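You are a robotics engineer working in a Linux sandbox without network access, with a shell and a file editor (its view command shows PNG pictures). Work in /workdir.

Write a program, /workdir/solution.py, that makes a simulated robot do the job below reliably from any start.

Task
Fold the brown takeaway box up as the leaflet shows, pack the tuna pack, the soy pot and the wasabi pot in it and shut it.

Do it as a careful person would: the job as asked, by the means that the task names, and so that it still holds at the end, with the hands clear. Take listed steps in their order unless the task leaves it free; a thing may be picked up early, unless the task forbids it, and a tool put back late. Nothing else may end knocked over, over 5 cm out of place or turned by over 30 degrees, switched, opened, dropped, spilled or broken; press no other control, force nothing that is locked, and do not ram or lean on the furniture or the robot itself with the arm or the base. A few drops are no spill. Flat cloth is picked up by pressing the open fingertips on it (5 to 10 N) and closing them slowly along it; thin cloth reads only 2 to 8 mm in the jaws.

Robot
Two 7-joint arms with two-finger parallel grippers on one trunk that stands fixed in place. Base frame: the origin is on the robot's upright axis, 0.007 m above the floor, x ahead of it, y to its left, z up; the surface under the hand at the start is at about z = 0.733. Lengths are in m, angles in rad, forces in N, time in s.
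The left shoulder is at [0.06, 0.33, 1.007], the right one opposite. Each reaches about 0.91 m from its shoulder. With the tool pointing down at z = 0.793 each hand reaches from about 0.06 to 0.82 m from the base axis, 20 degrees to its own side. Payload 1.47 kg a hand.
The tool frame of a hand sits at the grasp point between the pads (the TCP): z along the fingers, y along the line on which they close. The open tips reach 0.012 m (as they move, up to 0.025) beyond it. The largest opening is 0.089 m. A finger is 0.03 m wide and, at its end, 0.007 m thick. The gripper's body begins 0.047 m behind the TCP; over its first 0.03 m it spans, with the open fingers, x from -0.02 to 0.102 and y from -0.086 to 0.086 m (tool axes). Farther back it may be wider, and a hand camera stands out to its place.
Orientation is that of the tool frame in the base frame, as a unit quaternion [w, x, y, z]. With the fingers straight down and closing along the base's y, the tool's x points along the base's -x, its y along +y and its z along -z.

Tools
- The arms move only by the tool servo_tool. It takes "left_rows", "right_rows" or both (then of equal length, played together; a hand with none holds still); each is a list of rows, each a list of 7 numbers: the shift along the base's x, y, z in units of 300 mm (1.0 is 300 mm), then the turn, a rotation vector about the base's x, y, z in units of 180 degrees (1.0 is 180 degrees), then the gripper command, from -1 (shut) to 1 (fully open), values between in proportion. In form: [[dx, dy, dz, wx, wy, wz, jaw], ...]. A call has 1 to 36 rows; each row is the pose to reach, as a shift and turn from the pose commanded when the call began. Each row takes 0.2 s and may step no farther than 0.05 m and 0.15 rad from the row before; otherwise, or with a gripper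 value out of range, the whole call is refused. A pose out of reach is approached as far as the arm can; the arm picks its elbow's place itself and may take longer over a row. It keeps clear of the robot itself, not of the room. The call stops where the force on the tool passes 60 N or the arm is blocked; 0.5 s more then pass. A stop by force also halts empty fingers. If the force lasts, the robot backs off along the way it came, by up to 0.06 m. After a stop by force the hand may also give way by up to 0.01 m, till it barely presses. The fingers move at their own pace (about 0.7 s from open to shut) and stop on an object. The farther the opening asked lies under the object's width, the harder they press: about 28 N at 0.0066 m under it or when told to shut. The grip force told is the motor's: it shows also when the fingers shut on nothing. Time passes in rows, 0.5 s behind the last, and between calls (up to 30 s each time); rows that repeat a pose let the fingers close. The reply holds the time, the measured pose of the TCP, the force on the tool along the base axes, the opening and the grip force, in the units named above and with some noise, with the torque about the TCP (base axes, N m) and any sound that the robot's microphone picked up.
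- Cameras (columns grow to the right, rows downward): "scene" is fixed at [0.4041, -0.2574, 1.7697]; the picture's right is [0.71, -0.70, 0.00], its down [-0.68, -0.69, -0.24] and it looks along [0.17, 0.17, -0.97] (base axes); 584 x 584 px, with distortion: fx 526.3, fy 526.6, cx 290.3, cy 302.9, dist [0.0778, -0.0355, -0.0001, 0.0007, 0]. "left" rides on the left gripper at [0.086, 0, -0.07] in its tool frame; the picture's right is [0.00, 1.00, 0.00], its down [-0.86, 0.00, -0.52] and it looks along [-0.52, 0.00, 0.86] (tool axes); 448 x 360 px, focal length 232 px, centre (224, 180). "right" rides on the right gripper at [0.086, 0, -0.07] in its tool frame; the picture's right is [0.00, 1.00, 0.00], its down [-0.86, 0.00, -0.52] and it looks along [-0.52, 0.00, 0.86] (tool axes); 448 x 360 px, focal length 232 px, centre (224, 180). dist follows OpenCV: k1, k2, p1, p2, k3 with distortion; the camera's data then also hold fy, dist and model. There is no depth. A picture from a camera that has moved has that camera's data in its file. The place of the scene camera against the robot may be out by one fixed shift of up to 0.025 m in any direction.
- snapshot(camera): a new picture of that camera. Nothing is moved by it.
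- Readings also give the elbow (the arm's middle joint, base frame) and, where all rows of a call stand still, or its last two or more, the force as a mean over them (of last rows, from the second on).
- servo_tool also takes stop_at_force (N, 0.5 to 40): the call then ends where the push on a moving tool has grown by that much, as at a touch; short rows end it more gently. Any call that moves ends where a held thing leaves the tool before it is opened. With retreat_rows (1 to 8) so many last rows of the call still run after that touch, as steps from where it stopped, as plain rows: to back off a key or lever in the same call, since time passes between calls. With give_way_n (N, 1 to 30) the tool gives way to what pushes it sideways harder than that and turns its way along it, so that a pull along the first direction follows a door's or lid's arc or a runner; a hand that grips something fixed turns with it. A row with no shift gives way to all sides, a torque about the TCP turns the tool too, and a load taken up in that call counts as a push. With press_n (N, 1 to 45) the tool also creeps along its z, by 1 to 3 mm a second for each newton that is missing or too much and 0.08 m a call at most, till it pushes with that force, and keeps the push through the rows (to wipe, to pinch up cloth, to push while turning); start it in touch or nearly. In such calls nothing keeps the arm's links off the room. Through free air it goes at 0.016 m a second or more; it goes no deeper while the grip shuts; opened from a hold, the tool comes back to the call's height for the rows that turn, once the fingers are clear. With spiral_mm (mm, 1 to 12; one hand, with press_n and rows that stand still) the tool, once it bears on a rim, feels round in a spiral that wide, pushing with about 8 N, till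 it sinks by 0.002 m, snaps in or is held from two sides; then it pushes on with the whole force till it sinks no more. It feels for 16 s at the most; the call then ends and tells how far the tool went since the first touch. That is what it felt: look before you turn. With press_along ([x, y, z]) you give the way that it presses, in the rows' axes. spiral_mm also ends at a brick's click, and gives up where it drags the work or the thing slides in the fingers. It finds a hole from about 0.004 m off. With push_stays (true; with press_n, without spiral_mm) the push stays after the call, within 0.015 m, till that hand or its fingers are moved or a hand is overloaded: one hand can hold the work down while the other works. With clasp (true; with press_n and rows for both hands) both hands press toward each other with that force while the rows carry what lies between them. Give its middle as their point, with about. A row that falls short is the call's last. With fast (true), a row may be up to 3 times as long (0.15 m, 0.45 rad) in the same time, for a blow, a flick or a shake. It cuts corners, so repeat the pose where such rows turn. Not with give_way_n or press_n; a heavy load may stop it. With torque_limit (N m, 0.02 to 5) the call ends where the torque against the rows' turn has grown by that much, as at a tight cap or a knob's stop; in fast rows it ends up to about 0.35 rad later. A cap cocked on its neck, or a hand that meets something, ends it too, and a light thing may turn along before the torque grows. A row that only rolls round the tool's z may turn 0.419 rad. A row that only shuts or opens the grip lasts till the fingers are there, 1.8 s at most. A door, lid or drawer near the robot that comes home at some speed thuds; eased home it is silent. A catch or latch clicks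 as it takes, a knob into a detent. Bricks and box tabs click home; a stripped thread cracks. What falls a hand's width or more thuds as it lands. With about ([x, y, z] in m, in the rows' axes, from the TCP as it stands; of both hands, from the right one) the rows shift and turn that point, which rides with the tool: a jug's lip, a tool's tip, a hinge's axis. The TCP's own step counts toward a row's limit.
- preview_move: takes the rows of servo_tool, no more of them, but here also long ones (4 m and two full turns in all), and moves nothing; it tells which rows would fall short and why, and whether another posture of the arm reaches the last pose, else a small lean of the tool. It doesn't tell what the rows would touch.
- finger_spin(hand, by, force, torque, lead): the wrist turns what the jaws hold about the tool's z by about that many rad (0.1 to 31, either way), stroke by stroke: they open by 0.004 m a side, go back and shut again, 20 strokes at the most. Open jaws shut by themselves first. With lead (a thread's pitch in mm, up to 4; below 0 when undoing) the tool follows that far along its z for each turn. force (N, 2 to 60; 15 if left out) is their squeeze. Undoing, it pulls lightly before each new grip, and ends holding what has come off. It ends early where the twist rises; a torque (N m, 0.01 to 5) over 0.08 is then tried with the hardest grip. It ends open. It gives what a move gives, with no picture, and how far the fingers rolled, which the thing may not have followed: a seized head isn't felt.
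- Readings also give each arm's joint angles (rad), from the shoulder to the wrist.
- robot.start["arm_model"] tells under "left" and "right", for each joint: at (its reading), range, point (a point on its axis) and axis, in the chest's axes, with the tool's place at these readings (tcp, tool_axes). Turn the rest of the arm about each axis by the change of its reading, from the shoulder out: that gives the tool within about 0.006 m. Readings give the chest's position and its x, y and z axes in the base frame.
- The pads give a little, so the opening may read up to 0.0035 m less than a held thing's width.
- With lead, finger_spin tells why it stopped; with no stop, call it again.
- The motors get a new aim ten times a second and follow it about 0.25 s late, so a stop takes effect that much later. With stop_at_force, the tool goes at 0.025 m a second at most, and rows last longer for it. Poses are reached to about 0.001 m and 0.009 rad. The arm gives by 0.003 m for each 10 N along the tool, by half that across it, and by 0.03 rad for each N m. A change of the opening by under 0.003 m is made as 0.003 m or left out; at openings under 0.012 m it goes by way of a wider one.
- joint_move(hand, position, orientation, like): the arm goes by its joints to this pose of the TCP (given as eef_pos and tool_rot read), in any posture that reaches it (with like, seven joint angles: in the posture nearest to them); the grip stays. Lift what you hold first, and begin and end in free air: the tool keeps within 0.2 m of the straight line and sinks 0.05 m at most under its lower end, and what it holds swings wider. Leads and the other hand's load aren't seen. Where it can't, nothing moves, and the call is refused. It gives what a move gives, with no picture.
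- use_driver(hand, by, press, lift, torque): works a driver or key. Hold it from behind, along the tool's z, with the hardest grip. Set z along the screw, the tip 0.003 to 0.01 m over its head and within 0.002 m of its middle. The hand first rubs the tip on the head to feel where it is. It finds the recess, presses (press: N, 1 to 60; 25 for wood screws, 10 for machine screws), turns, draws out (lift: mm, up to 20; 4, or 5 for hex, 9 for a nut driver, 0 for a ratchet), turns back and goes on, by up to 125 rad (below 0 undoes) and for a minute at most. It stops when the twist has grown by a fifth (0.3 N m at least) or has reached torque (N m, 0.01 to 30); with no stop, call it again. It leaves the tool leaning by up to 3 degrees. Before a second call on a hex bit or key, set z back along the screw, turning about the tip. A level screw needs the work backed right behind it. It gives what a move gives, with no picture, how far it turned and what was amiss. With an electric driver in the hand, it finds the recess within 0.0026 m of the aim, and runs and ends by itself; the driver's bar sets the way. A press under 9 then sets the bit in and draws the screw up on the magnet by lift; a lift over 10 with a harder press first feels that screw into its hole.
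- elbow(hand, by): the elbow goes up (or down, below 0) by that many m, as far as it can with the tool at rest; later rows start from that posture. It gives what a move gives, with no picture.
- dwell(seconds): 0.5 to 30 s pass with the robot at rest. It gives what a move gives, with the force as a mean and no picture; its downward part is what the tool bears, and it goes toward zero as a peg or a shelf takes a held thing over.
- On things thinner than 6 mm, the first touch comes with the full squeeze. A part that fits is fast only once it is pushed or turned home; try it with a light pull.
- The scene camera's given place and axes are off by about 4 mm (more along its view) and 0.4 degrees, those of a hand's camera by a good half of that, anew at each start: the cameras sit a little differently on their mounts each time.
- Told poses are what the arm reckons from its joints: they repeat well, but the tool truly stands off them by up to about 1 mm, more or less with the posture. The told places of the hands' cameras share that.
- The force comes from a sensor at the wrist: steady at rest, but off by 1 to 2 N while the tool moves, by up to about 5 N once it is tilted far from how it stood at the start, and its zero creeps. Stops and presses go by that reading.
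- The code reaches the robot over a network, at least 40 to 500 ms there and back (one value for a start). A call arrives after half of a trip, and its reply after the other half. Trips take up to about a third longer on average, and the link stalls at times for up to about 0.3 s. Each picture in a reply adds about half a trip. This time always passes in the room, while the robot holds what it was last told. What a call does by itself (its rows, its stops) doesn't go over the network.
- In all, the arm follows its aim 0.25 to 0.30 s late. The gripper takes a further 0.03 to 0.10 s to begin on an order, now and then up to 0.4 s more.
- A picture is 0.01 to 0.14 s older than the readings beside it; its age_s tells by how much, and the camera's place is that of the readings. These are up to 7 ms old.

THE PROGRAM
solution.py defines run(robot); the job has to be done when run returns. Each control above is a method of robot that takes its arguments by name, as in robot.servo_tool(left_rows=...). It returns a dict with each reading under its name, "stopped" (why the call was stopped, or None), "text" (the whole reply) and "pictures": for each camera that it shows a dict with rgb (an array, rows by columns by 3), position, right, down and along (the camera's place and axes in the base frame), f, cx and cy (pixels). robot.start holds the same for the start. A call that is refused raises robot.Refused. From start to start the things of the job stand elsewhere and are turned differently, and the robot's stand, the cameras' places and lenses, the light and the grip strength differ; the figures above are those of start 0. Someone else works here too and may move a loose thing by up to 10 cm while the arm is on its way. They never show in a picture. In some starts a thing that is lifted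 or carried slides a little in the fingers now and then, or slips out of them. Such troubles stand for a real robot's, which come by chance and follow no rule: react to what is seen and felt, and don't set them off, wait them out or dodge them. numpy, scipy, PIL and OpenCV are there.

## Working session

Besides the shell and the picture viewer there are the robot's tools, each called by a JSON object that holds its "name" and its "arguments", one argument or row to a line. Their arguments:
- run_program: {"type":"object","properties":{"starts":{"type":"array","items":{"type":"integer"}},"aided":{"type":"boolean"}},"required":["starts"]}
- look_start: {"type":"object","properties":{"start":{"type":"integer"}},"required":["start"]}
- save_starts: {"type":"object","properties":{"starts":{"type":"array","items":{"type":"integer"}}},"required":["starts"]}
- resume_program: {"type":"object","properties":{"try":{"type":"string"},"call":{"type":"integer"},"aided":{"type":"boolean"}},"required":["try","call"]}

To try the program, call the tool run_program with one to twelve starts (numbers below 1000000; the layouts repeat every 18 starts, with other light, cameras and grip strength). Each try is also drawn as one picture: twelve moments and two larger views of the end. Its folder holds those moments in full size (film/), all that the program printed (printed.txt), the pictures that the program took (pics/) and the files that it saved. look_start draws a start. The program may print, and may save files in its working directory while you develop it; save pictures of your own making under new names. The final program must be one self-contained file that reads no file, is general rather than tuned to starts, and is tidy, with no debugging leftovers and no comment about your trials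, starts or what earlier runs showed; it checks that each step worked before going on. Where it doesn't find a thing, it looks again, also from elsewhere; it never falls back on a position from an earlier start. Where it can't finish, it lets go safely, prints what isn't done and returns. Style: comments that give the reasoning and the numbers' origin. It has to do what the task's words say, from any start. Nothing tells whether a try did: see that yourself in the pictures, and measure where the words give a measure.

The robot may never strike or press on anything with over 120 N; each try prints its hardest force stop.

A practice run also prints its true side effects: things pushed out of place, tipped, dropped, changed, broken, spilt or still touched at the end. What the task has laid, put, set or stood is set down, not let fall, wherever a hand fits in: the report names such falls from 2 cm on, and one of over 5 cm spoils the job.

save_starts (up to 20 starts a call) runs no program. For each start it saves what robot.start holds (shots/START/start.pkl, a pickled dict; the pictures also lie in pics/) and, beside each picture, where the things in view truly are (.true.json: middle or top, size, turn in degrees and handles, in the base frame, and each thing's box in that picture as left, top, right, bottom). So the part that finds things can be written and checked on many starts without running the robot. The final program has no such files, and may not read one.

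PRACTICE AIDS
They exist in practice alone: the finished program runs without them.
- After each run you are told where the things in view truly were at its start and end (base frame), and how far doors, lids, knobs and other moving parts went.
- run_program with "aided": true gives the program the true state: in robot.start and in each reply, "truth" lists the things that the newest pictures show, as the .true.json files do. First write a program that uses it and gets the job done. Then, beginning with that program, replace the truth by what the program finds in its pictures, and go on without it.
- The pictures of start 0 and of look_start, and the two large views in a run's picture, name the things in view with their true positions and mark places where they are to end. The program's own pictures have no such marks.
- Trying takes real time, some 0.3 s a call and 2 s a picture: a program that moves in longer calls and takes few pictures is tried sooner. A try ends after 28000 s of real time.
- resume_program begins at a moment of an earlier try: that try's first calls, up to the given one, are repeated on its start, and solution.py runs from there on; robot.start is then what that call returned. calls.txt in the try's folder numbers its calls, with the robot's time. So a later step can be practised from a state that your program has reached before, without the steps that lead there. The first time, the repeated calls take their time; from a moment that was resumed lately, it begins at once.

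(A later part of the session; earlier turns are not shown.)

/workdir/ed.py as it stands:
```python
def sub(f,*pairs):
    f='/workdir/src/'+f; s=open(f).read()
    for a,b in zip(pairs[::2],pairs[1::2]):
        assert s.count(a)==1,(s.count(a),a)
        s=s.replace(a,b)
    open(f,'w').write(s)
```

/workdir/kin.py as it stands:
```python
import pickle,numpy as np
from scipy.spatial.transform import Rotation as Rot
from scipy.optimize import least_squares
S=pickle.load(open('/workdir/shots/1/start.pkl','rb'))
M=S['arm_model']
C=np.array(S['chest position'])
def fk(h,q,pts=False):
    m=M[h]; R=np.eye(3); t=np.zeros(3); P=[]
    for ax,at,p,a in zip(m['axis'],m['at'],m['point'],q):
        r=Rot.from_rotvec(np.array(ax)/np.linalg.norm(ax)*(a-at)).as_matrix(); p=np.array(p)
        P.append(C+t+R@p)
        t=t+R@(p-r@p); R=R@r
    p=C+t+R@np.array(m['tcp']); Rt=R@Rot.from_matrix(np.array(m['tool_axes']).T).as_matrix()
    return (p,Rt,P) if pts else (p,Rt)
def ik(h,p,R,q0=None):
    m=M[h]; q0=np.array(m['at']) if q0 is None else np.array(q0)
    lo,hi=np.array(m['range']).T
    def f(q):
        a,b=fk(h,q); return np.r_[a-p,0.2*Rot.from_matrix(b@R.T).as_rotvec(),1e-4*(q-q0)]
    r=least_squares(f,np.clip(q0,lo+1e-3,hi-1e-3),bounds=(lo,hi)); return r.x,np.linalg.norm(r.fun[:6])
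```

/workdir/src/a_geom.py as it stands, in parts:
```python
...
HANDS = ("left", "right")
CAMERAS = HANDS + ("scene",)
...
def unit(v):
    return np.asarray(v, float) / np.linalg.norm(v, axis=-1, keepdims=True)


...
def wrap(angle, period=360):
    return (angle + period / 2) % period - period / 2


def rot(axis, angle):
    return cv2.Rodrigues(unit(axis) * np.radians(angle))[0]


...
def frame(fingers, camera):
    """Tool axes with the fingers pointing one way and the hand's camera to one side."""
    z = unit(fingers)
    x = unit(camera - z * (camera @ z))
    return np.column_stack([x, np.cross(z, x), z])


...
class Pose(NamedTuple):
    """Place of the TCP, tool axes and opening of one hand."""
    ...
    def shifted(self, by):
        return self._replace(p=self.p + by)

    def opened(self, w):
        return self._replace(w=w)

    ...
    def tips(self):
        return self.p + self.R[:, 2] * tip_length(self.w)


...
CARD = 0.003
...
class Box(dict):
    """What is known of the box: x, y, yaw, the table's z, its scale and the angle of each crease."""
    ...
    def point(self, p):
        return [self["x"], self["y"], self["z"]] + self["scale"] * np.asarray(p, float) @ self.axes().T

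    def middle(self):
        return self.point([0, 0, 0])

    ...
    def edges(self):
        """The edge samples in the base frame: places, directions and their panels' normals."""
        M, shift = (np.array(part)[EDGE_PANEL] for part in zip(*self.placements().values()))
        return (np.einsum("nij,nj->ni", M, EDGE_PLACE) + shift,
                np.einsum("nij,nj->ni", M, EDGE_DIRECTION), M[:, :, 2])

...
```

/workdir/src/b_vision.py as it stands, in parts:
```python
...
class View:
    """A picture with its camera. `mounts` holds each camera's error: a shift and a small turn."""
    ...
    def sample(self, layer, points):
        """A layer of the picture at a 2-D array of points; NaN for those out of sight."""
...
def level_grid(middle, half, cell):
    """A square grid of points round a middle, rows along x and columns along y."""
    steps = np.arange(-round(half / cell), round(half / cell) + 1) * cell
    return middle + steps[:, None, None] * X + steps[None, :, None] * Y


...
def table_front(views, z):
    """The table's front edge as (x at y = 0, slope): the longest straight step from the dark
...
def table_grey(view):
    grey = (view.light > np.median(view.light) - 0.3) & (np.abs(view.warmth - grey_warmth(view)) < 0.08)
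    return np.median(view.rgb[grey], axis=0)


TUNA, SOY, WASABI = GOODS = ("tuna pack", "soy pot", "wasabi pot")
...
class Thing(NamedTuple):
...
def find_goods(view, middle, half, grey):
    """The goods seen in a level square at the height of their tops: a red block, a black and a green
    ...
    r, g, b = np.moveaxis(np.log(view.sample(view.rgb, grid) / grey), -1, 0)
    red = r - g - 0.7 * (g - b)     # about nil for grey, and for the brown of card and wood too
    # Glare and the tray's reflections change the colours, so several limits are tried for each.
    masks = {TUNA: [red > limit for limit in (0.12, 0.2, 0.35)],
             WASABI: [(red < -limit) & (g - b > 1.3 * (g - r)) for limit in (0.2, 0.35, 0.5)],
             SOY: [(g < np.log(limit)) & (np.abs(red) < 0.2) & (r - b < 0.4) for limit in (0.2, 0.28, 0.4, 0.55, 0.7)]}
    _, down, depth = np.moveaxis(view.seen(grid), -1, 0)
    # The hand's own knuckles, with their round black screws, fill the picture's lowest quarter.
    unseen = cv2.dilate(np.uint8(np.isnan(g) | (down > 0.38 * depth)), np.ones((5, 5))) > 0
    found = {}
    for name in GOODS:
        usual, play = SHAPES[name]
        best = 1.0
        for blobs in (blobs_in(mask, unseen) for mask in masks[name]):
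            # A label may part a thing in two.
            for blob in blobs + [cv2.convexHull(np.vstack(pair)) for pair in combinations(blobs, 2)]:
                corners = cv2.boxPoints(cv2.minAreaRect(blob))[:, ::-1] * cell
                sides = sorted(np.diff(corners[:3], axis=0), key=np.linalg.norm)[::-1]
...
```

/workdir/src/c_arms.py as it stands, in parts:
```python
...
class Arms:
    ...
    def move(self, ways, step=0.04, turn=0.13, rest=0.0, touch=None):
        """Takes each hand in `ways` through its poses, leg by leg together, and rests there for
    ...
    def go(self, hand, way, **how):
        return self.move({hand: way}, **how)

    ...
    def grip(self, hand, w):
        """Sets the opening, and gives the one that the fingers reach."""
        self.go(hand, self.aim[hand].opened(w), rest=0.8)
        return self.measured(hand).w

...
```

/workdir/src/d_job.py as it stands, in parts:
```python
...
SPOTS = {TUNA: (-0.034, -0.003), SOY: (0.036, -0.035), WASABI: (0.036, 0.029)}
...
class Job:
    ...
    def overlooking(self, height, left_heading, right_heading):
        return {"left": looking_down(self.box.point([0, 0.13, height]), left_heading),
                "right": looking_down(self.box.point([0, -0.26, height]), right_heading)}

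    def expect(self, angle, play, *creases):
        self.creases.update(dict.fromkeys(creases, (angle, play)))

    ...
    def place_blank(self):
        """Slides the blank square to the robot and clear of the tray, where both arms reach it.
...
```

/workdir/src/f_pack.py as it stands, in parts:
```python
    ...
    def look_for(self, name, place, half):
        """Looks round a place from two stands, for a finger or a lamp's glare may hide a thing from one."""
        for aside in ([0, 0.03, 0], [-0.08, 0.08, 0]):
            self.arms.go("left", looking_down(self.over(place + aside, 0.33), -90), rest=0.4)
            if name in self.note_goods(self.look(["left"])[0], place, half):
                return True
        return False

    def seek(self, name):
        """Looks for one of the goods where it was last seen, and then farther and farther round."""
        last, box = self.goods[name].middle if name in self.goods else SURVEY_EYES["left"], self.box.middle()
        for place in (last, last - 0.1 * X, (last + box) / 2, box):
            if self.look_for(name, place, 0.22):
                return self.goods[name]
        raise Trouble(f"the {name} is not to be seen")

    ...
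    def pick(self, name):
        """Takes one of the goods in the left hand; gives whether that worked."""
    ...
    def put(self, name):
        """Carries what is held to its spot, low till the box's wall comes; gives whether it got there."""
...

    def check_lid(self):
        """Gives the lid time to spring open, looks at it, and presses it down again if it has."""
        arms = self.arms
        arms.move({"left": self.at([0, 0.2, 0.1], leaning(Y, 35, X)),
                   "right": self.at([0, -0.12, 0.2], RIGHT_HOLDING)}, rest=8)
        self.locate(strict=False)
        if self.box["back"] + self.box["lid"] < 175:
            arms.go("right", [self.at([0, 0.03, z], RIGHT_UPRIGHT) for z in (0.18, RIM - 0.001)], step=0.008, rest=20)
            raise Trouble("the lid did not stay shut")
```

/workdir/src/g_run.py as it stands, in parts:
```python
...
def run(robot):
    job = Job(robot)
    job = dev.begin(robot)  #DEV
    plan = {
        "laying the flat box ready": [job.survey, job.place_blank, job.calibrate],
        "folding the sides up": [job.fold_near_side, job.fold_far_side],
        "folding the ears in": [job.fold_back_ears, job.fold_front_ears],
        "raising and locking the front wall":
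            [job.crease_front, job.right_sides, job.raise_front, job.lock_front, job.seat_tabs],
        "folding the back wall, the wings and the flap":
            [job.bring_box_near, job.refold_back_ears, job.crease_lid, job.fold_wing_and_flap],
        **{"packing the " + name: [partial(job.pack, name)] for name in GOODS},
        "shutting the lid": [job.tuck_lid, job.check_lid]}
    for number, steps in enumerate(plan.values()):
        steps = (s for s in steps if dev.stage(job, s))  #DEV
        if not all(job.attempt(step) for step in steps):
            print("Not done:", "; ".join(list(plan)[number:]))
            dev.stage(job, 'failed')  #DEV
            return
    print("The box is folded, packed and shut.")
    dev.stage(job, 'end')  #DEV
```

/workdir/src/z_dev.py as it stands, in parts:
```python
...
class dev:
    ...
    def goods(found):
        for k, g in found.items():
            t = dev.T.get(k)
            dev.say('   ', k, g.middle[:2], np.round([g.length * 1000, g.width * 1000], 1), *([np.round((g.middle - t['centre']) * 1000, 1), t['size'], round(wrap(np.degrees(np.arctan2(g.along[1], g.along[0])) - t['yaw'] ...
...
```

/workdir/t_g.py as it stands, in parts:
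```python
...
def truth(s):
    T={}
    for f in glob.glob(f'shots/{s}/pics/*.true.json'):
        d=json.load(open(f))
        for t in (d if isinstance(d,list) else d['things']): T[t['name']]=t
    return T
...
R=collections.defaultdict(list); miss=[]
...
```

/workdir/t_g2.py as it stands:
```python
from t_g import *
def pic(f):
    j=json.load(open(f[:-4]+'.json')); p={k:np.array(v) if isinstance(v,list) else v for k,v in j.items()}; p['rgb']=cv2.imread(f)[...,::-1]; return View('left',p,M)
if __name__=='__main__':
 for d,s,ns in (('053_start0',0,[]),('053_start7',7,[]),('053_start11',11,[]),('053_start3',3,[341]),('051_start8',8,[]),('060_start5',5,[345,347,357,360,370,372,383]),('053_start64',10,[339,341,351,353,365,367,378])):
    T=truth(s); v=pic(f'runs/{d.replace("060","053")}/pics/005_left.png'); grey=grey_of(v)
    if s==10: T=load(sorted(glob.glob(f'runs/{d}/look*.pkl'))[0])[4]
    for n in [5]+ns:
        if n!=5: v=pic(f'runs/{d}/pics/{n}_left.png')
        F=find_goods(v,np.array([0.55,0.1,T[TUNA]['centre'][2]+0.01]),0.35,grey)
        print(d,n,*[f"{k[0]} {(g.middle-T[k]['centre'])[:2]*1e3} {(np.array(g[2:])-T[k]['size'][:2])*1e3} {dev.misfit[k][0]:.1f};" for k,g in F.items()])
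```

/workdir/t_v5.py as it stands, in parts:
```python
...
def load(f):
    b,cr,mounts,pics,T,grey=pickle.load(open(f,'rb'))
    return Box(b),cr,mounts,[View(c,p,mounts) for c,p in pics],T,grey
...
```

View /workdir/v/a.png

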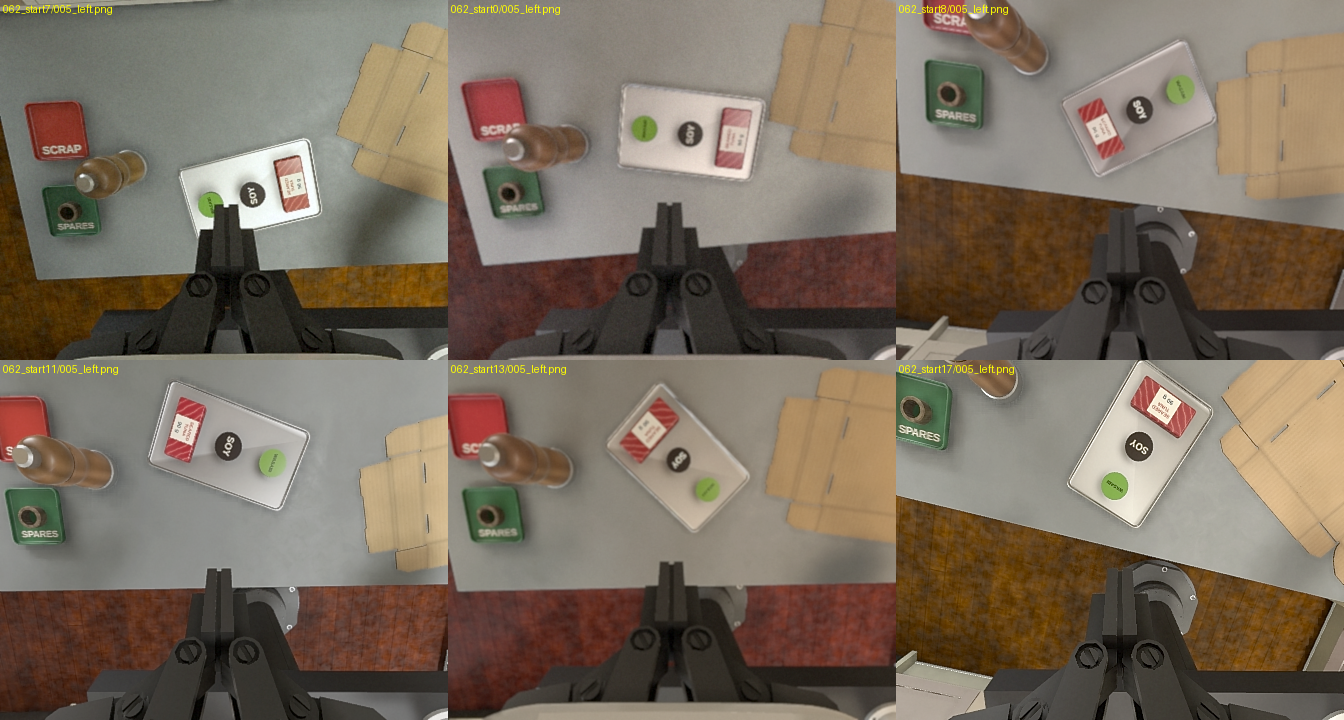

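```bash
cd /workdir && grep -h -A1 "out of reach" runs/062_start{8,11,13,17}/log.txt | cut -c1-260 | head -40; python3 - <<'E'
from kin import *
for h in M: 
    print(h); 
    for k in M[h]: print(k, np.round(M[h][k],3).tolist())
E
cat tab2.py; head -30 t_v2.py
```

```text
   ! 196 ['left hand out of reach, approached as far as the arm can: row 5 (row 5: the arm is stretched; short by 0.033 m and 0.0 rad)']
{'left': [0.541, 1.325, 0.445, 0.361, -0.12, 1.255, 0.62], 'right': [-0.059, 0.374, 0.024, 2.176, 0.557, 0.679, 1.089]}
196 TROUBLE left hand out of reach, approached as far as the arm can: row 5 (row 5: the arm is stretched; short by 0.033 m and 0.0 rad) L e(0,0,0) F(0.0,-0.5,0.2) w0.0 R e(0,0,0) F(-2.2,0.4,18.5) w61.2 box(-0.3,-0.0,0.2,0.5) 
   ! 202 ['left hand out of reach, approached as far as the arm can: row 7 (row 7: the arm is stretched; short by 0.009 m and 0.0 rad)']
{'left': [0.515, 1.21, 0.44, 0.361, -0.099, 1.368, 0.628], 'right': [-0.07, 0.14, -0.028, 2.131, 0.433, 0.948, 1.213]}
202 TROUBLE2 left hand out of reach, approached as far as the arm can: row 7 (row 7: the arm is stretched; short by 0.009 m and 0.0 rad) L e(0,0,0) F(0.0,-0.2,-0.1) w0.0 R e(0,0,0) F(-0.2,0.0,-0.3) w76.0 box(-0.3,-0.0,0.2,0.5) 
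   ! 208 ['stopped in row 3 (right hand): the held thing left the tool; the commanded pose is now the measured one']
--
   ! 213 ['left hand out of reach, approached as far as the arm can: row 5 (row 5: the arm is stretched; short by 0.034 m and 0.0 rad)']
{'left': [0.55, 1.299, 0.347, 0.4, -0.017, 1.234, 0.602], 'right': [-0.052, 0.374, 0.017, 2.18, 0.562, 0.67, 1.087]}
213 TROUBLE left hand out of reach, approached as far as the arm can: row 5 (row 5: the arm is stretched; short by 0.034 m and 0.0 rad) L e(0,0,0) F(0.1,0.1,0.0) w0.0 R e(0,0,0) F(-1.0,0.1,18.9) w61.5 box(-0.4,-0.4,0.2,0.5) 
   ! 219 ['left hand out of reach, approached as far as the arm can: row 7 (row 7: the arm is stretched; short by 0.007 m and 0.0 rad)']
{'left': [0.518, 1.169, 0.349, 0.422, -0.005, 1.339, 0.613], 'right': [-0.065, 0.143, -0.033, 2.128, 0.436, 0.953, 1.208]}
219 TROUBLE2 left hand out of reach, approached as far as the arm can: row 7 (row 7: the arm is stretched; short by 0.007 m and 0.0 rad) L e(0,0,0) F(-0.1,-0.1,0.4) w0.0 R e(0,0,0) F(0.3,0.0,-0.1) w76.8 box(-1.4,-0.4,0.2,0.5) ns=88
228  LOC (0.541,-0.249,-0.4) box(0.2,-0.1,0.2,0.4) q0.66 +-(0.2,0.3,0.06) ns:89/88 fs:82/82 fro:15/14
   ! 229 ['left hand out of reach, approached as far as the arm can: row 5 (row 5: the arm is stretched; short by 0.034 m and 0.0 rad)']
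{'left': [0.557, 1.3, 0.326, 0.391, -0.002, 1.237, 0.604], 'right': [-0.051, 0.379, 0.014, 2.168, 0.564, 0.681, 1.086]}
229 TROUBLE left hand out of reach, approached as far as the arm can: row 5 (row 5: the arm is stretched; short by 0.034 m and 0.0 rad) L e(0,0,0) F(0.3,0.1,0.3) w0.0 R e(0,0,0) F(-1.5,1.4,18.3) w60.9 box(0.2,-0.1,0.2,0.4) 
   ! 234 ['stopped in row 3 (right hand): the held thing left the tool; the commanded pose is now the measured one']
   ! 235 ['left hand out of reach, approached as far as the arm can: row 7 (row 7: the arm is stretched; short by 0.009 m and 0.0 rad)']
{'left': [0.522, 1.173, 0.342, 0.421, -0.005, 1.339, 0.616], 'right': [-0.061, 0.145, -0.042, 2.094, 0.429, 0.981, 1.222]}
235 TROUBLE2 left hand out of reach, approached as far as the arm can: row 7 (row 7: the arm is stretched; short by 0.009 m and 0.0 rad) L e(0,0,0) F(0.0,-0.4,0.0) w0.0 R e(0,0,0) F(0.1,-0.4,-0.3) w59.7 box(-2.8,-1.1,0.2,0.4) 
244  LOC (0.539,-0.251,-0.3) box(-0.1,-0.2,0.2,0.3) q0.67 +-(0.2,0.3,0.06) ns:89/88 fs:82/82 fro:15/14
   ! 245 ['left hand out of reach, approached as far as the arm can: row 5 (row 5: the arm is stretched; short by 0.033 m and 0.0 rad)']
{'left': [0.559, 1.288, 0.314, 0.415, 0.009, 1.222, 0.606], 'right': [-0.049, 0.377, 0.01, 2.171, 0.565, 0.682, 1.077]}
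245 TROUBLE left hand out of reach, approached as far as the arm can: row 5 (row 5: the arm is stretched; short by 0.033 m and 0.0 rad) L e(0,0,0) F(0.0,0.1,0.1) w0.0 R e(0,0,0) F(-1.4,1.0,17.9) w60.9 box(-0.1,-0.2,0.2,0.3) 
   ! 250 ['stopped in row 3 (right hand): the held thing left the tool; the commanded pose is now the measured one']
   ! 251 ['left hand out of reach, approached as far as the arm can: row 7 (row 7: the arm is stretched; short by 0.007 m and 0.0 rad)']
{'left': [0.531, 1.171, 0.321, 0.415, 0.014, 1.34, 0.616], 'right': [-0.061, 0.141, -0.045, 2.1, 0.435, 0.979, 1.208]}
251 TROUBLE2 left hand out of reach, approached as far as the arm can: row 7 (row 7: the arm is stretched; short by 0.007 m and 0.0 rad) L e(0,0,0) F(0.0,0.3,0.2) w0.0 R e(0,0,0) F(-0.3,-0.3,-0.3) w58.8 box(-2.0,-1.2,0.2,0.3) 
== failed call 251 t 429.5 box(-2.0,-1.2,0.2,0.3) fbe=81 ffe=80 fs=82 fro=14 nbe=82 nfe=80 ns=88
--
   ! 109 ['right hand out of reach, approached as far as the arm can: row 2 (row 2: the arm is stretched; short by 0.006 m and 0.0 rad)']
{'left': [0.072, 1.204, 0.876, 1.648, -0.51, 0.113, -0.73], 'right': [0.134, 1.278, -0.066, 0.405, 0.086, 1.719, 1.651]}
109 TROUBLE right hand out of reach, approached as far as the arm can: row 2 (row 2: the arm is stretched; short by 0.006 m and 0.0 rad) L e(0,0,0) F(-1.3,1.5,23.0) w0.0 R e(0,0,0) F(0.4,0.0,-0.1) w0.0 box(-0.5,-0.9,0.5,-0.4) 
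   ! 114 ['right hand out of reach, approached as far as the arm can: row 1 (row 1: the arm is stretched; short by 0.014 m and 0.0 rad)']
{'left': [0.035, 1.18, 0.88, 1.696, -0.511, 0.113, -0.73], 'right': [0.131, 1.22, -0.042, 0.503, 0.063, 1.679, 1.655]}
114 TROUBLE2 right hand out of reach, approached as far as the arm can: row 1 (row 1: the arm is stretched; short by 0.014 m and 0.0 rad) L e(0,0,0) F(0.8,-1.8,9.7) w0.0 R e(0,0,0) F(0.4,0.0,-0.2) w0.0 box(-2.2,13.1,0.5,-0.4) 
123  LOC (0.548,-0.215,1.4) box(0.6,-0.8,0.5,-0.4) q0.59 +-(0.3,0.3,0.08) ns:75/75 nbe:-17/-17 fs:48/48
--
left
at [1.474, -0.849, -0.998, 2.145, -0.682, 1.553, -2.45]
range [[-3.054, 3.054], [-2.025, 2.059], [-3.054, 3.054], [-0.052, 3.159], [-3.054, 3.054], [-1.658, 3.107], [-3.054, 3.054]]
point [[0.06, 0.33, 0.0], [0.06, 0.33, 0.0], [0.039, 0.549, 0.194], [0.085, 0.534, 0.215], [0.38, 0.353, 0.269], [0.38, 0.353, 0.269], [0.439, 0.305, 0.172]]
axis [[0.0, 0.0, -1.0], [0.995, 0.096, 0.0], [0.072, -0.747, -0.66], [0.486, 0.605, -0.631], [-0.77, 0.637, 0.017], [0.637, 0.77, -0.001], [0.0, 0.001, 1.0]]
import json,pickle,numpy as np
from collections import defaultdict
D=defaultdict(list)
for i in range(18):
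    T={}
    for c in ['scene','left','right']:
        for t in json.load(open(f'shots/{i}/pics/000_{c}.true.json'))['things']:
            T[t['name']]=t
    b=T['brown takeaway box']; c=np.array(b['centre']); a=np.radians(b['yaw'])
    R=np.array([[np.cos(a),-np.sin(a),0],[np.sin(a),np.cos(a),0],[0,0,1]])
    for n,t in T.items():
        if 'pivot' in t and 'box' in n:
            D[n].append(np.r_[R.T@(np.array(t['pivot'])-c),R.T@(np.array(t['centre'])-c),R.T@np.array(t['axis']),R.T@(np.array(t.get('handles',[c])[0])-c),t['now'],t['shut_open']])
np.set_printoptions(precision=4,suppress=True,linewidth=200)
for n,v in D.items():
    v=np.array(v);print(n,len(v),'\n   ',v.mean(0),'\n   ',v.std(0))
import pickle,json,time,sys,glob,collections
exec(open('src/a_geom.py').read()+open('src/b_vision.py').read())
np.set_printoptions(precision=1,suppress=True,linewidth=200)
class dev:
    def fit(views,matches,result): dev.m=matches; dev.r=result
    def say(*a): pass
def load(f):
    b,cr,mounts,pics,T,grey=pickle.load(open(f,'rb'))
    return Box(b),cr,mounts,[View(c,p,mounts) for c,p in pics],T,grey
def err(box,T):
    b=T['brown takeaway box']; e=box.local(np.array(b['centre']))*1e3
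    return np.array([e[0],e[1],wrap(b['yaw']-180-box['yaw'])])
def groups(box,views,G):
    places=box.edges()[0]; names=list(PANELS)
    for v in views:
        n,pl,th,acc=match_edges(v,box,0.004)
        r=-(dot(v.seen(places[n]),pl)+th)*1e3
        for i,x in zip(n,r):
            o=np.cross(EDGE_DIRECTION[i],Z); G[(names[EDGE_PANEL[i]],int(round(np.degrees(np.arctan2(o[1],o[0]))/45)*45))][v.camera=='scene'].append(x)
def show(G):
    for k,v in sorted(G.items()):
        if len(v[0])+len(v[1])>60: print(k,*[f'{np.median(a):.1f}({len(a)})' if a else '-' for a in v],end='; ')
    print()
if __name__=='__main__':
  G=collections.defaultdict(lambda:([],[]))
  for d in '051_start19 051_start64 051_start8 053_start3 053_start5'.split():
    box,cr,mounts,views,T,_=load(sorted(glob.glob(f'runs/{d}/look*.pkl'))[1])
    seen = Box(box); search_box(seen, views[2::3], 0.04, 0)
    mounts["scene"][:3] = views[2].axes @ (box.point([0, 0, 0]) - seen.point([0, 0, 0]))
    fit_box(box, views, {"x": 0.02, "y": 0.02, "z": 0.0005, "yaw": 5, "scale": 1e-5}, calibrate=True)Traceback (most recent call last):
  File "<stdin>", line 4, in <module>
    return _wrapfunc(a, 'round', decimals=decimals, out=out)
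    return _wrapit(obj, method, *args, **kwds)
    result = getattr(arr, method)(*args, **kwds)
numpy._core._exceptions._UFuncOutputCastingError: Cannot cast ufunc 'multiply' output from dtype('float64') to dtype('bool') with casting rule 'same_kind'
```

```bash
cd /workdir && cat > t_lay.py <<'E'
# table edge and tray extent for all layouts -> lay.pkl
from t_g import *
out={}
for s in range(18):
    st=pickle.load(open(f'shots/{s}/start.pkl','rb')); T=truth(s)
    b=T['brown takeaway box']; z=b['foot_top_z'][0]
    views=[View(c,st['pictures'][c],M) for c in CAMERAS]
    f=table_front(views,z)
    t=T['order tray']; R=rot(Z,t['yaw']); C=np.array([t['centre']+R@[a*t['size'][0]/2,c*t['size'][1]/2,0] for a,c in ((1,1),(1,-1),(-1,-1),(-1,1))])
    ends=[np.array(T[k]['centre']) for k in (TUNA,WASABI)]; row=unit((ends[1]-ends[0])*[1,1,0])
    ty=min(e[1] for e in ends)-0.055*abs(row[1])-0.085*abs(row[0])
    out[s]=dict(x=b['centre'][0],y=b['centre'][1],yaw=wrap(b['yaw']-180),z=z,front=f,tray=C,tray_y=ty,T=T)
    print(s,'box %.3f %.3f %4.0f'%(out[s]['x'],out[s]['y'],out[s]['yaw']),'front %.3f %5.2f'%f,'tray_y %.3f true %.3f at x %.2f'%(ty,C[:,1].min(),C[C[:,1].argmin(),0]),'work x %.3f y %.3f'%(np.clip(0.46,f[0]+f[1]*min(-.15,ty-.23)+.135,f[0]+f[1]*min(-.15,ty-.23)+.22),min(-.15,ty-.23)))
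pickle.dump(out,open('lay.pkl','wb'))
E
python3 t_lay.py
```

```text
0 box 0.651 -0.216   -9 front 0.364 -0.08 tray_y -0.005 true -0.001 at x 0.64 work x 0.518 y -0.235
1 box 0.523 -0.130   -3 front 0.208 -0.03 tray_y 0.095 true 0.104 at x 0.47 work x 0.432 y -0.150
2 box 0.525 -0.243  -60 front 0.320  0.08 tray_y 0.025 true 0.040 at x 0.58 work x 0.460 y -0.205
3 box 0.624 -0.213  -10 front 0.304 -0.09 tray_y -0.040 true -0.031 at x 0.53 work x 0.463 y -0.270
4 box 0.471 -0.328  -39 front 0.280  0.17 tray_y -0.060 true -0.043 at x 0.49 work x 0.451 y -0.290
5 box 0.553 -0.114   28 front 0.352 -0.10 tray_y 0.112 true 0.124 at x 0.57 work x 0.502 y -0.150
6 box 0.517 -0.226    4 front 0.308  0.05 tray_y 0.044 true 0.056 at x 0.45 work x 0.460 y -0.186
7 box 0.594 -0.250  -18 front 0.300 -0.04 tray_y -0.028 true -0.023 at x 0.43 work x 0.460 y -0.258
8 box 0.608 -0.201    5 front 0.436  0.13 tray_y -0.015 true -0.001 at x 0.61 work x 0.539 y -0.245
9 box 0.513 -0.206  -31 front 0.328  0.03 tray_y 0.016 true 0.034 at x 0.73 work x 0.460 y -0.214
10 box 0.492 -0.196    0 front 0.264 -0.07 tray_y -0.004 true 0.007 at x 0.43 work x 0.460 y -0.234Traceback (most recent call last):
  File "/workdir/t_lay.py", line 9, in <module>
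    t=T['order tray']; R=rot(Z,t['yaw']); C=np.array([t['centre']+R@[a*t['size'][0]/2,c*t['size'][1]/2,0] for a,c in ((1,1),(1,-1),(-1,-1),(-1,1))])
      ~^^^^^^^^^^^^^^
KeyError: 'order tray'
```

```bash
cd /workdir && python3 - <<'E'
from ed import sub
sub('t_lay.py',"T=truth(s)\n","T={**truth(s+18),**truth(s)}\n","t=T['order tray'];","t=T.get('order tray') or dict(T[SOY],size=[.15,.245],yaw=T[TUNA]['yaw']);")
E
python3 t_lay.py | tail -8
cat > t_dry.py <<'E'
# dry run: records the poses of all steps, for reach checks
import pickle,sys,glob,collections
src=''.join(open(f).read() for f in sorted(glob.glob('src/[a-y]*.py')))
exec(''.join(l for l in src.splitlines(True) if not l.rstrip().endswith('#DEV')))
np.set_printoptions(precision=3,suppress=True,linewidth=200)
LAY=pickle.load(open('lay.pkl','rb'))
SH={'left':np.array([0.06,0.33,1.007]),'right':np.array([0.06,-0.33,1.007])}
def stretch_(h,P):
    d=P.p-P.R[:,2]*0.247-SH[h]; a=d@P.R[:,2]; r=np.sqrt(d@d-a*a); return np.hypot(a,r-0.076)
class FA(Arms):
    def __init__(s):
        s.aim={h:Pose(np.array([0.42,y,1.04]),frame(-Z,-X),0.088) for h,y in zip(HANDS,(.17,-.2))}; s.told=dict(s.aim); s.clicks=2; s.rec=[]; s.F={h:np.zeros(3) for h in HANDS}; s.step=''; s.held={}
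    def measured(s,h): return s.aim[h].opened(max(s.aim[h].w,s.held.get(h,0)))
    def force(s,h): return s.F[h]+[1.3,0,1.3]
    def tare(s,h): pass
    def play(s,rows,touch):
        f=sys._getframe(); chain=[]
        while f:
            if isinstance(f.f_locals.get('self'),Job): chain.append(f'{f.f_code.co_name}:{f.f_lineno-f.f_code.co_firstlineno}')
            f=f.f_back
        for r in rows:
            for h in HANDS:
                if np.linalg.norm(r[h].p-s.aim[h].p)>1e-6: s.rec.append((s.step,chain[0],h,r[h])); s.F[h]=np.zeros(3)
                if r[h].w>0: s.held[h]=0
            s.aim=dict(r)
        s.told=dict(s.aim); return len(rows),''
    def push(s,F): s.F.update({h:-f for h,f in F.items()})
    def touch_down(s,h,pose,above=0.015): s.go(h,[pose.shifted(above*Z),pose]); return 0
    def press(s,h,pose,force=20,above=0.015): s.go(h,[pose.shifted(above*Z),pose.shifted(-force/1400*Z),pose]); s.F[h]=force*Z
    def unwind(s,h,pose): s.aim[h]=s.told[h]=pose; s.rec.append((s.step,'unwind',h,pose))
    def squeeze(s,h,f): pass
class FJ(Job):
    def __init__(s,L):
        global Arms
        A=Arms; Arms=lambda r:FA(); Job.__init__(s,None); Arms=A
        s.box.update({k:L[k] for k in ('x','y','z','yaw')}); s.front=L['front']; s.tray_y=L['tray_y']; s.L=L
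        s.goods={k:Thing(np.array(t['centre']),rot(Z,t['yaw'])@X,*t['size'][:2]) for k,t in L['T'].items() if k in GOODS}
        if hasattr(s,'note_tray'): s.note_tray()
    def look(s,c): return []
    def check_unmoved(s,v): pass
    def locate(s,strict=True): s.box.update({n:a for n,(a,_) in s.creases.items()})
    def folded(s,a,p,n): s.expect(a,p,n); s.locate(); return True
    def pinch(s,h,n,thick=CARD): s.arms.grip(h,0); s.arms.held[h]=thick; return s.arms.aim[h]
    def calibrate(self):
        for stand in ((0.3, -45, 0), (0.2, 10, 60), (0.2, -100, -90)): self.arms.move(self.overlooking(*stand))
    def note_goods(s,*a): return s.goods
    def carrying(s): return True
    def goods_(self):
        self.look=lambda c:[0]
        for n in GOODS: self.seek(n); self.pick(n); self.put(n); self.goods[n]=self.goods[n]._replace(middle=self.box.point([*SPOTS[n],0])); self.look_for(n,self.box.middle(),.1)
    def check_(self): self.expect(92,2,'lid'); self.check_lid()
STEPS=[x for x in re.findall(r'job\.(\w+)',src[src.index('    plan = {'):src.index('    for number, steps')])[1:]]
STEPS=[{'pack':'goods_','check_lid':'check_'}.get(x,x) for x in STEPS]
def dry(L):
    j=FJ(L); j.places={}
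    for st in STEPS: j.arms.step=st; getattr(j,st)(); j.places[st]=(j.box['x'],j.box['y'],j.box['yaw'])
    return j
if __name__=='__main__':
    lim=float(sys.argv[1]) if len(sys.argv)>1 else 0.635
    for s in [int(a) for a in sys.argv[2:]] or range(18):
        j=dry(LAY[s]); W={}
        for st,fn,h,P in j.arms.rec: W[st,fn,h]=max(W.get((st,fn,h),0),stretch_(h,P))
        print(s,*[np.array(p) for p in dict.fromkeys(tuple(np.round(p,3)) for p in j.places.values())],'min %.3f'%min(stretch_(h,P) for _,_,h,P in j.arms.rec))
        V={}
        for (st,fn,h),v in W.items():
            if v>lim: V.setdefault((st,h[0]),[]).append(f'{fn.replace(st,"")}={(v-0.649)*1e3:+.0f}')
        for k,v in V.items(): print('    ',*k,*v)
E
python3 t_dry.py
```

```text
3 box 0.624 -0.213  -10 front 0.304 -0.09 tray_y -0.040 true -0.031 at x 0.53 work x 0.463 y -0.270
4 box 0.471 -0.328  -39 front 0.280  0.17 tray_y -0.060 true -0.043 at x 0.49 work x 0.451 y -0.290
5 box 0.553 -0.114   28 front 0.352 -0.10 tray_y 0.112 true 0.124 at x 0.57 work x 0.502 y -0.150
6 box 0.517 -0.226    4 front 0.308  0.05 tray_y 0.044 true 0.056 at x 0.45 work x 0.460 y -0.186
7 box 0.594 -0.250  -18 front 0.300 -0.04 tray_y -0.028 true -0.023 at x 0.43 work x 0.460 y -0.258
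8 box 0.608 -0.201    5 front 0.436  0.13 tray_y -0.015 true -0.001 at x 0.61 work x 0.539 y -0.245
9 box 0.513 -0.206  -31 front 0.328  0.03 tray_y 0.016 true 0.034 at x 0.73 work x 0.460 y -0.214
10 box 0.492 -0.196    0 front 0.264 -0.07 tray_y -0.004 true 0.007 at x 0.43 work x 0.460 y -0.234Traceback (most recent call last):
  File "<stdin>", line 2, in <module>
  File "/workdir/ed.py", line 2, in sub
    f='/workdir/src/'+f; s=open(f).read()
                           ~~~~^^^
FileNotFoundError: [Errno 2] No such file or directory: '/workdir/src/t_lay.py'
Traceback (most recent call last):
  File "/workdir/t_lay.py", line 9, in <module>
    t=T['order tray']; R=rot(Z,t['yaw']); C=np.array([t['centre']+R@[a*t['size'][0]/2,c*t['size'][1]/2,0] for a,c in ((1,1),(1,-1),(-1,-1),(-1,1))])
      ~^^^^^^^^^^^^^^
KeyError: 'order tray'
Traceback (most recent call last):
  File "/workdir/t_dry.py", line 6, in <module>
    LAY=pickle.load(open('lay.pkl','rb'))
                    ~~~~^^^^^^^^^^^^^^^^
FileNotFoundError: [Errno 2] No such file or directory: 'lay.pkl'
```

```bash
cd /workdir && python3 - <<'E'
from ed import sub
sub('../t_lay.py',"T=truth(s)\n","T={**truth(s+18),**truth(s)}\n","t=T['order tray'];","t=T.get('order tray') or dict(T[SOY],size=[.15,.245],yaw=T[TUNA]['yaw']);")
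E
python3 t_lay.py | tail -7; python3 t_dry.py
```

```text
11 box 0.596 -0.290   13 front 0.408 -0.01 tray_y 0.004 true 0.014 at x 0.69 work x 0.545 y -0.226
12 box 0.513 -0.016   32 front 0.308 -0.14 tray_y 0.200 true 0.216 at x 0.46 work x 0.464 y -0.150
13 box 0.631 -0.210   -8 front 0.392  0.00 tray_y 0.007 true 0.024 at x 0.61 work x 0.527 y -0.223
14 box 0.461 -0.146   32 front 0.272 -0.09 tray_y 0.107 true 0.117 at x 0.67 work x 0.460 y -0.150
15 box 0.555 -0.228  -24 front 0.344  0.16 tray_y 0.002 true 0.018 at x 0.67 work x 0.460 y -0.228
16 box 0.499 -0.109   26 front 0.288 -0.13 tray_y 0.085 true 0.100 at x 0.53 work x 0.460 y -0.150
17 box 0.658 -0.194  -45 front 0.428  0.24 tray_y 0.001 true 0.011 at x 0.72 work x 0.508 y -0.229
0 [ 0.518 -0.235  0.   ] [ 0.485 -0.14   0.   ] min 0.168
     right_sides l :8=+2 :9=-6 :10=-11
1 [ 0.432 -0.15   0.   ] [ 0.432 -0.14   0.   ] min 0.142
2 [ 0.46  -0.205  0.   ] [ 0.46 -0.14  0.  ] min 0.129
3 [ 0.463 -0.27   0.   ] [ 0.46  -0.165  0.   ] min 0.106
4 [ 0.451 -0.29   0.   ] [ 0.46  -0.185  0.   ] min 0.091
     goods_ l put:12=-13
5 [ 0.502 -0.15   0.   ] [ 0.476 -0.14   0.   ] min 0.194
6 [ 0.46  -0.186  0.   ] [ 0.46 -0.14  0.  ] min 0.138
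7 [ 0.46  -0.258  0.   ] [ 0.46  -0.153  0.   ] min 0.106
8 [ 0.539 -0.245  0.   ] [ 0.528 -0.14   0.   ] min 0.187
     fold_far_side r bend:16=-4 bend:18=-14
     fold_front_ears l fold_ear:9=-10
     right_sides l :8=+26 :9=+17 :10=+14
     goods_ l put:7=-5 put:10=-8 put:12=+1
9 [ 0.46  -0.214  0.   ] [ 0.46 -0.14  0.  ] min 0.124
10 [ 0.46  -0.234  0.   ] [ 0.46 -0.14  0.  ] min 0.115
11 [ 0.545 -0.226  0.   ] [ 0.519 -0.14   0.   ] min 0.197
     fold_far_side r bend:16=+2 bend:18=-7
     right_sides l :8=+19 :9=+11 :10=+6
     goods_ l put:7=-13 put:12=-8
12 [ 0.464 -0.15   0.   ] [ 0.46 -0.14  0.  ] min 0.164
13 [ 0.527 -0.223  0.   ] [ 0.502 -0.14   0.   ] min 0.181
     right_sides l :8=+2 :9=-5 :10=-10
14 [ 0.46 -0.15  0.  ] [ 0.46 -0.14  0.  ] min 0.161
15 [ 0.46  -0.228  0.   ] [ 0.46 -0.14  0.  ] min 0.117
16 [ 0.46 -0.15  0.  ] [ 0.46 -0.14  0.  ] min 0.161
17 [ 0.508 -0.229  0.   ] [ 0.504 -0.14   0.   ] min 0.161
     place_blank l :11=-6 :13=-8 :21=+8 :32=+2
     right_sides l :8=-9
```

```bash
cd /workdir && N=062_start17 ./L place_blank . 170 | head -14; cat > t_cl.py <<'E'
from t_dry import *
def gap(P,C):
    return min(-cv2.pointPolygonTest(np.float32(C[:,:2]*1000),(float(p[0]*1000),float(p[1]*1000)),True) for p in P)
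for s,L in LAY.items():
    j=FJ(L); b0=Box(j.box); j.arms.step='p'; j.place_blank()
    low=[P for _,fn,h,P in j.arms.rec if h=='left' and P.tips()[2]<L['z']+0.012]
    g=[gap([P.tips()+P.R@[a*.015,b*.007,0] for a in (-1,0,1) for b in (-1,1)],L['tray']) for P in low]
    print(s,'blank-tray %.0f'%gap(b0.edges()[0],L['tray']),'finger-tray %.0f at %d/%d'%(min(g),np.argmin(g),len(g)),'end %.0f'%gap(j.box.edges()[0],L['tray']))
E
python3 t_cl.py
```

```text
runs/062_start17
== place_blank call 6 t 8
16 touch L e(0,-0,1) F(-0.2,-0.2,2.4) R e(0,0,1) F(-0.4,0.1,1.9) box(1.6,-0.4,-3.5,-0.1)  [-4.0459 -5.2039]
   ! 17 ['left hand out of reach, approached as far as the arm can: row 16 (row 16: the arm is stretched; short by 0.006 m and 0.0 rad)']
{'left': [0.442, 1.389, 0.169, 0.38, -0.178, 1.365, -1.845], 'right': [-0.037, 0.534, -0.058, 2.011, -0.321, 0.424, 2.555]}
17 TROUBLE left hand out of reach, approached as far as the arm can: row 16 (row 16: the arm is stretched; short by 0.006 m and 0.0 rad) L e(0,0,0) F(-2.1,4.8,10.8) R e(0
   ! 22 ['left hand out of reach, approached as far as the arm can: row 4 (row 4: the arm is stretched; short by 0.01 m and 0.0 rad)']
{'left': [0.457, 1.279, 0.082, 0.436, -0.075, 1.424, -1.866], 'right': [-0.037, 0.365, -0.03, 2.046, -0.284, 0.562, 2.522]}
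22 TROUBLE2 left hand out of reach, approached as far as the arm can: row 4 (row 4: the arm is stretched; short by 0.01 m and 0.0 rad) L e(0,0,0) F(-0.4,-0.1,-0.4) R e(0,
32 touch L e(-0,0,1) F(-0.3,0.1,2.0) R e(0,0,1) F(0.2,0.0,2.1) box(1.6,-0.4,-3.5,-0.1)  [-4.0459 -5.3039]
   ! 33 ['left hand out of reach, approached as far as the arm can: row 16 (row 16: the arm is stretched; short by 0.006 m and 0.0 rad)']
{'left': [0.469, 1.415, 0.017, 0.33, -0.026, 1.386, -1.874], 'right': [-0.014, 0.538, -0.08, 2.005, -0.297, 0.431, 2.539]}
33 TROUBLE left hand out of reach, approached as far as the arm can: row 16 (row 16: the arm is stretched; short by 0.006 m and 0.0 rad) L e(0,0,0) F(-0.2,4.6,9.9) R e(0,
   ! 38 ['left hand out of reach, approached as far as the arm can: row 5 (row 5: the arm is stretched; short by 0.018 m and 0.0 rad)']
0 blank-tray 10 finger-tray 20 at 7/31 end 40
1 blank-tray 32 finger-tray 51 at 7/31 end 55
2 blank-tray 101 finger-tray 79 at 18/39 end 62
3 blank-tray 17 finger-tray 6 at 7/36 end 40
4 blank-tray 89 finger-tray 70 at 7/31 end 48
5 blank-tray 48 finger-tray 181 at 28/31 end 75
6 blank-tray 87 finger-tray 99 at 19/23 end 43
7 blank-tray 50 finger-tray 43 at 7/34 end 36
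8 blank-tray 1 finger-tray 102 at 12/27 end 45
9 blank-tray 94 finger-tray 99 at 7/31 end 116
10 blank-tray 5 finger-tray 32 at 11/24 end 42
11 blank-tray 108 finger-tray 143 at 20/23 end 61
12 blank-tray 23 finger-tray 171 at 12/39 end 167
13 blank-tray 30 finger-tray 57 at 7/31 end 49
14 blank-tray 103 finger-tray 150 at 28/31 end 94
15 blank-tray 71 finger-tray 109 at 7/31 end 121
16 blank-tray 9 finger-tray 115 at 30/33 end 51
17 blank-tray 20 finger-tray -2 at 7/46 end 104
```

```bash
cd /workdir && cp -r src bak/s062 && python3 - <<'E'
from ed import sub
sub('b_vision.py','''    unseen = cv2.dilate(np.uint8(np.isnan(g) | (down > 0.38 * depth)), np.ones((5, 5))) > 0
''','''    unseen = cv2.dilate(np.uint8(np.isnan(g) | (down > 0.38 * depth)), np.ones((5, 5)), borderValue=1) > 0
''')
E
cat > t_g3.py <<'E'
from t_g2 import *
from multiprocessing import Pool
def one(a):
    f,s=a; T={**truth(s%18+18),**truth(s%18)}; v=pic(f); grey=table_grey(pic(f[:f.rindex('/')]+'/000_left.png')); out=[]
    z=T[TUNA]['centre'][2]+0.01
    # true goods are blanked out, so that every look-alike shows
    for mid in ([0.55,0.55,z],[0.5,0.4,z],[0.4,0.2,z],[0.7,0.2,z],[0.5,-0.1,z]):
        for k,g in find_goods(v,np.array(mid),0.22,grey).items():
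            d=np.linalg.norm((g.middle-T[k]['centre'])[:2])
            if d>0.08 and np.linalg.norm(g.middle[:2]-[.06,.33])<0.77 and not (g.middle[1]<-0.05 and int(f.split('/')[-1][:3])>310):
                im=np.nan_to_num(v.sample(v.rgb,level_grid(g.middle,0.07,0.001))).clip(0,255).astype(np.uint8).copy()
                cv2.putText(im,f'{s}:{f.split("/")[-1][:3]} {k[0]} {dev.misfit[k][0]:.1f} {d:.2f}',(0,10),0,0.38,(255,255,0)); out.append((k,tuple(np.round(g.middle[:2]*30)),im))
    return list({(k,p):im for k,p,im in out}.values())
if __name__=='__main__':
    J=[(f,int(f.split('/')[1])) for f in glob.glob('shots/*/pics/000_left.png')]
    for d in sum([glob.glob(f'runs/{a}*') for a in sys.argv[1:]],[]):
        J+=[(f,int(d.split('start')[1])) for f in sorted(glob.glob(d+'/pics/*_left.png')) if not 8<int(f.split('/')[-1][:3])<305]
    ims=sum(Pool(6).map(one,J),[]); print(len(J),len(ims))
    while len(ims)%10: ims.append(0*ims[0])
    cv2.imwrite('v/m.png',np.vstack([np.hstack(ims[i:i+10]) for i in range(0,len(ims),10)])[...,::-1])
E
nproc; time python3 t_g3.py 062 053 060
```

```text
2multiprocessing.pool.RemoteTraceback: 
"""
Traceback (most recent call last):
  File "/workdir/t_g3.py", line 4, in one
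    f,s=a; T={**truth(s%18+18),**truth(s%18)}; v=pic(f); grey=table_grey(pic(f[:f.rindex('/')]+'/000_left.png')); out=[]
                                                                         ~~~^^^^^^^^^^^^^^^^^^^^^^^^^^^^^^^^^^^
  File "/workdir/t_g2.py", line 3, in pic
    j=json.load(open(f[:-4]+'.json')); p={k:np.array(v) if isinstance(v,list) else v for k,v in j.items()}; p['rgb']=cv2.imread(f)[...,::-1]; return View('left',p,M)
                ~~~~^^^^^^^^^^^^^^^^
FileNotFoundError: [Errno 2] No such file or directory: 'runs/060_start5/pics/000_left.json'
"""

The above exception was the direct cause of the following exception:

Traceback (most recent call last):
  File "/workdir/t_g3.py", line 18, in <module>
    ims=sum(Pool(6).map(one,J),[]); print(len(J),len(ims))
            ~~~~~~~~~~~^^^^^^^
FileNotFoundError: [Errno 2] No such file or directory: 'runs/060_start5/pics/000_left.json'

real	0m13.745s
user	0m21.358s
sys	0m5.187s
```

View /workdir/v/m.png

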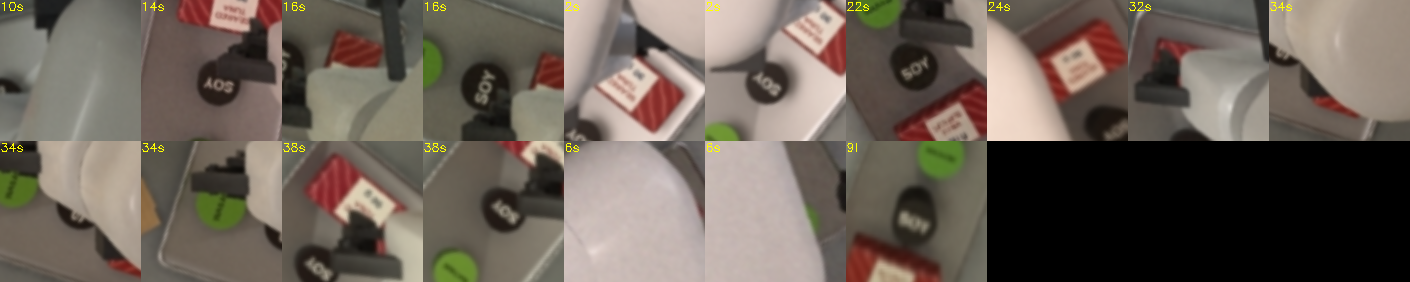

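```bash
cd /workdir && sed -i 's/Pool(6)/Pool(2)/' t_g3.py && time python3 t_g3.py 062 053
```

```text
121 2
real	0m13.791s
user	0m19.462s
sys	0m5.709s
```

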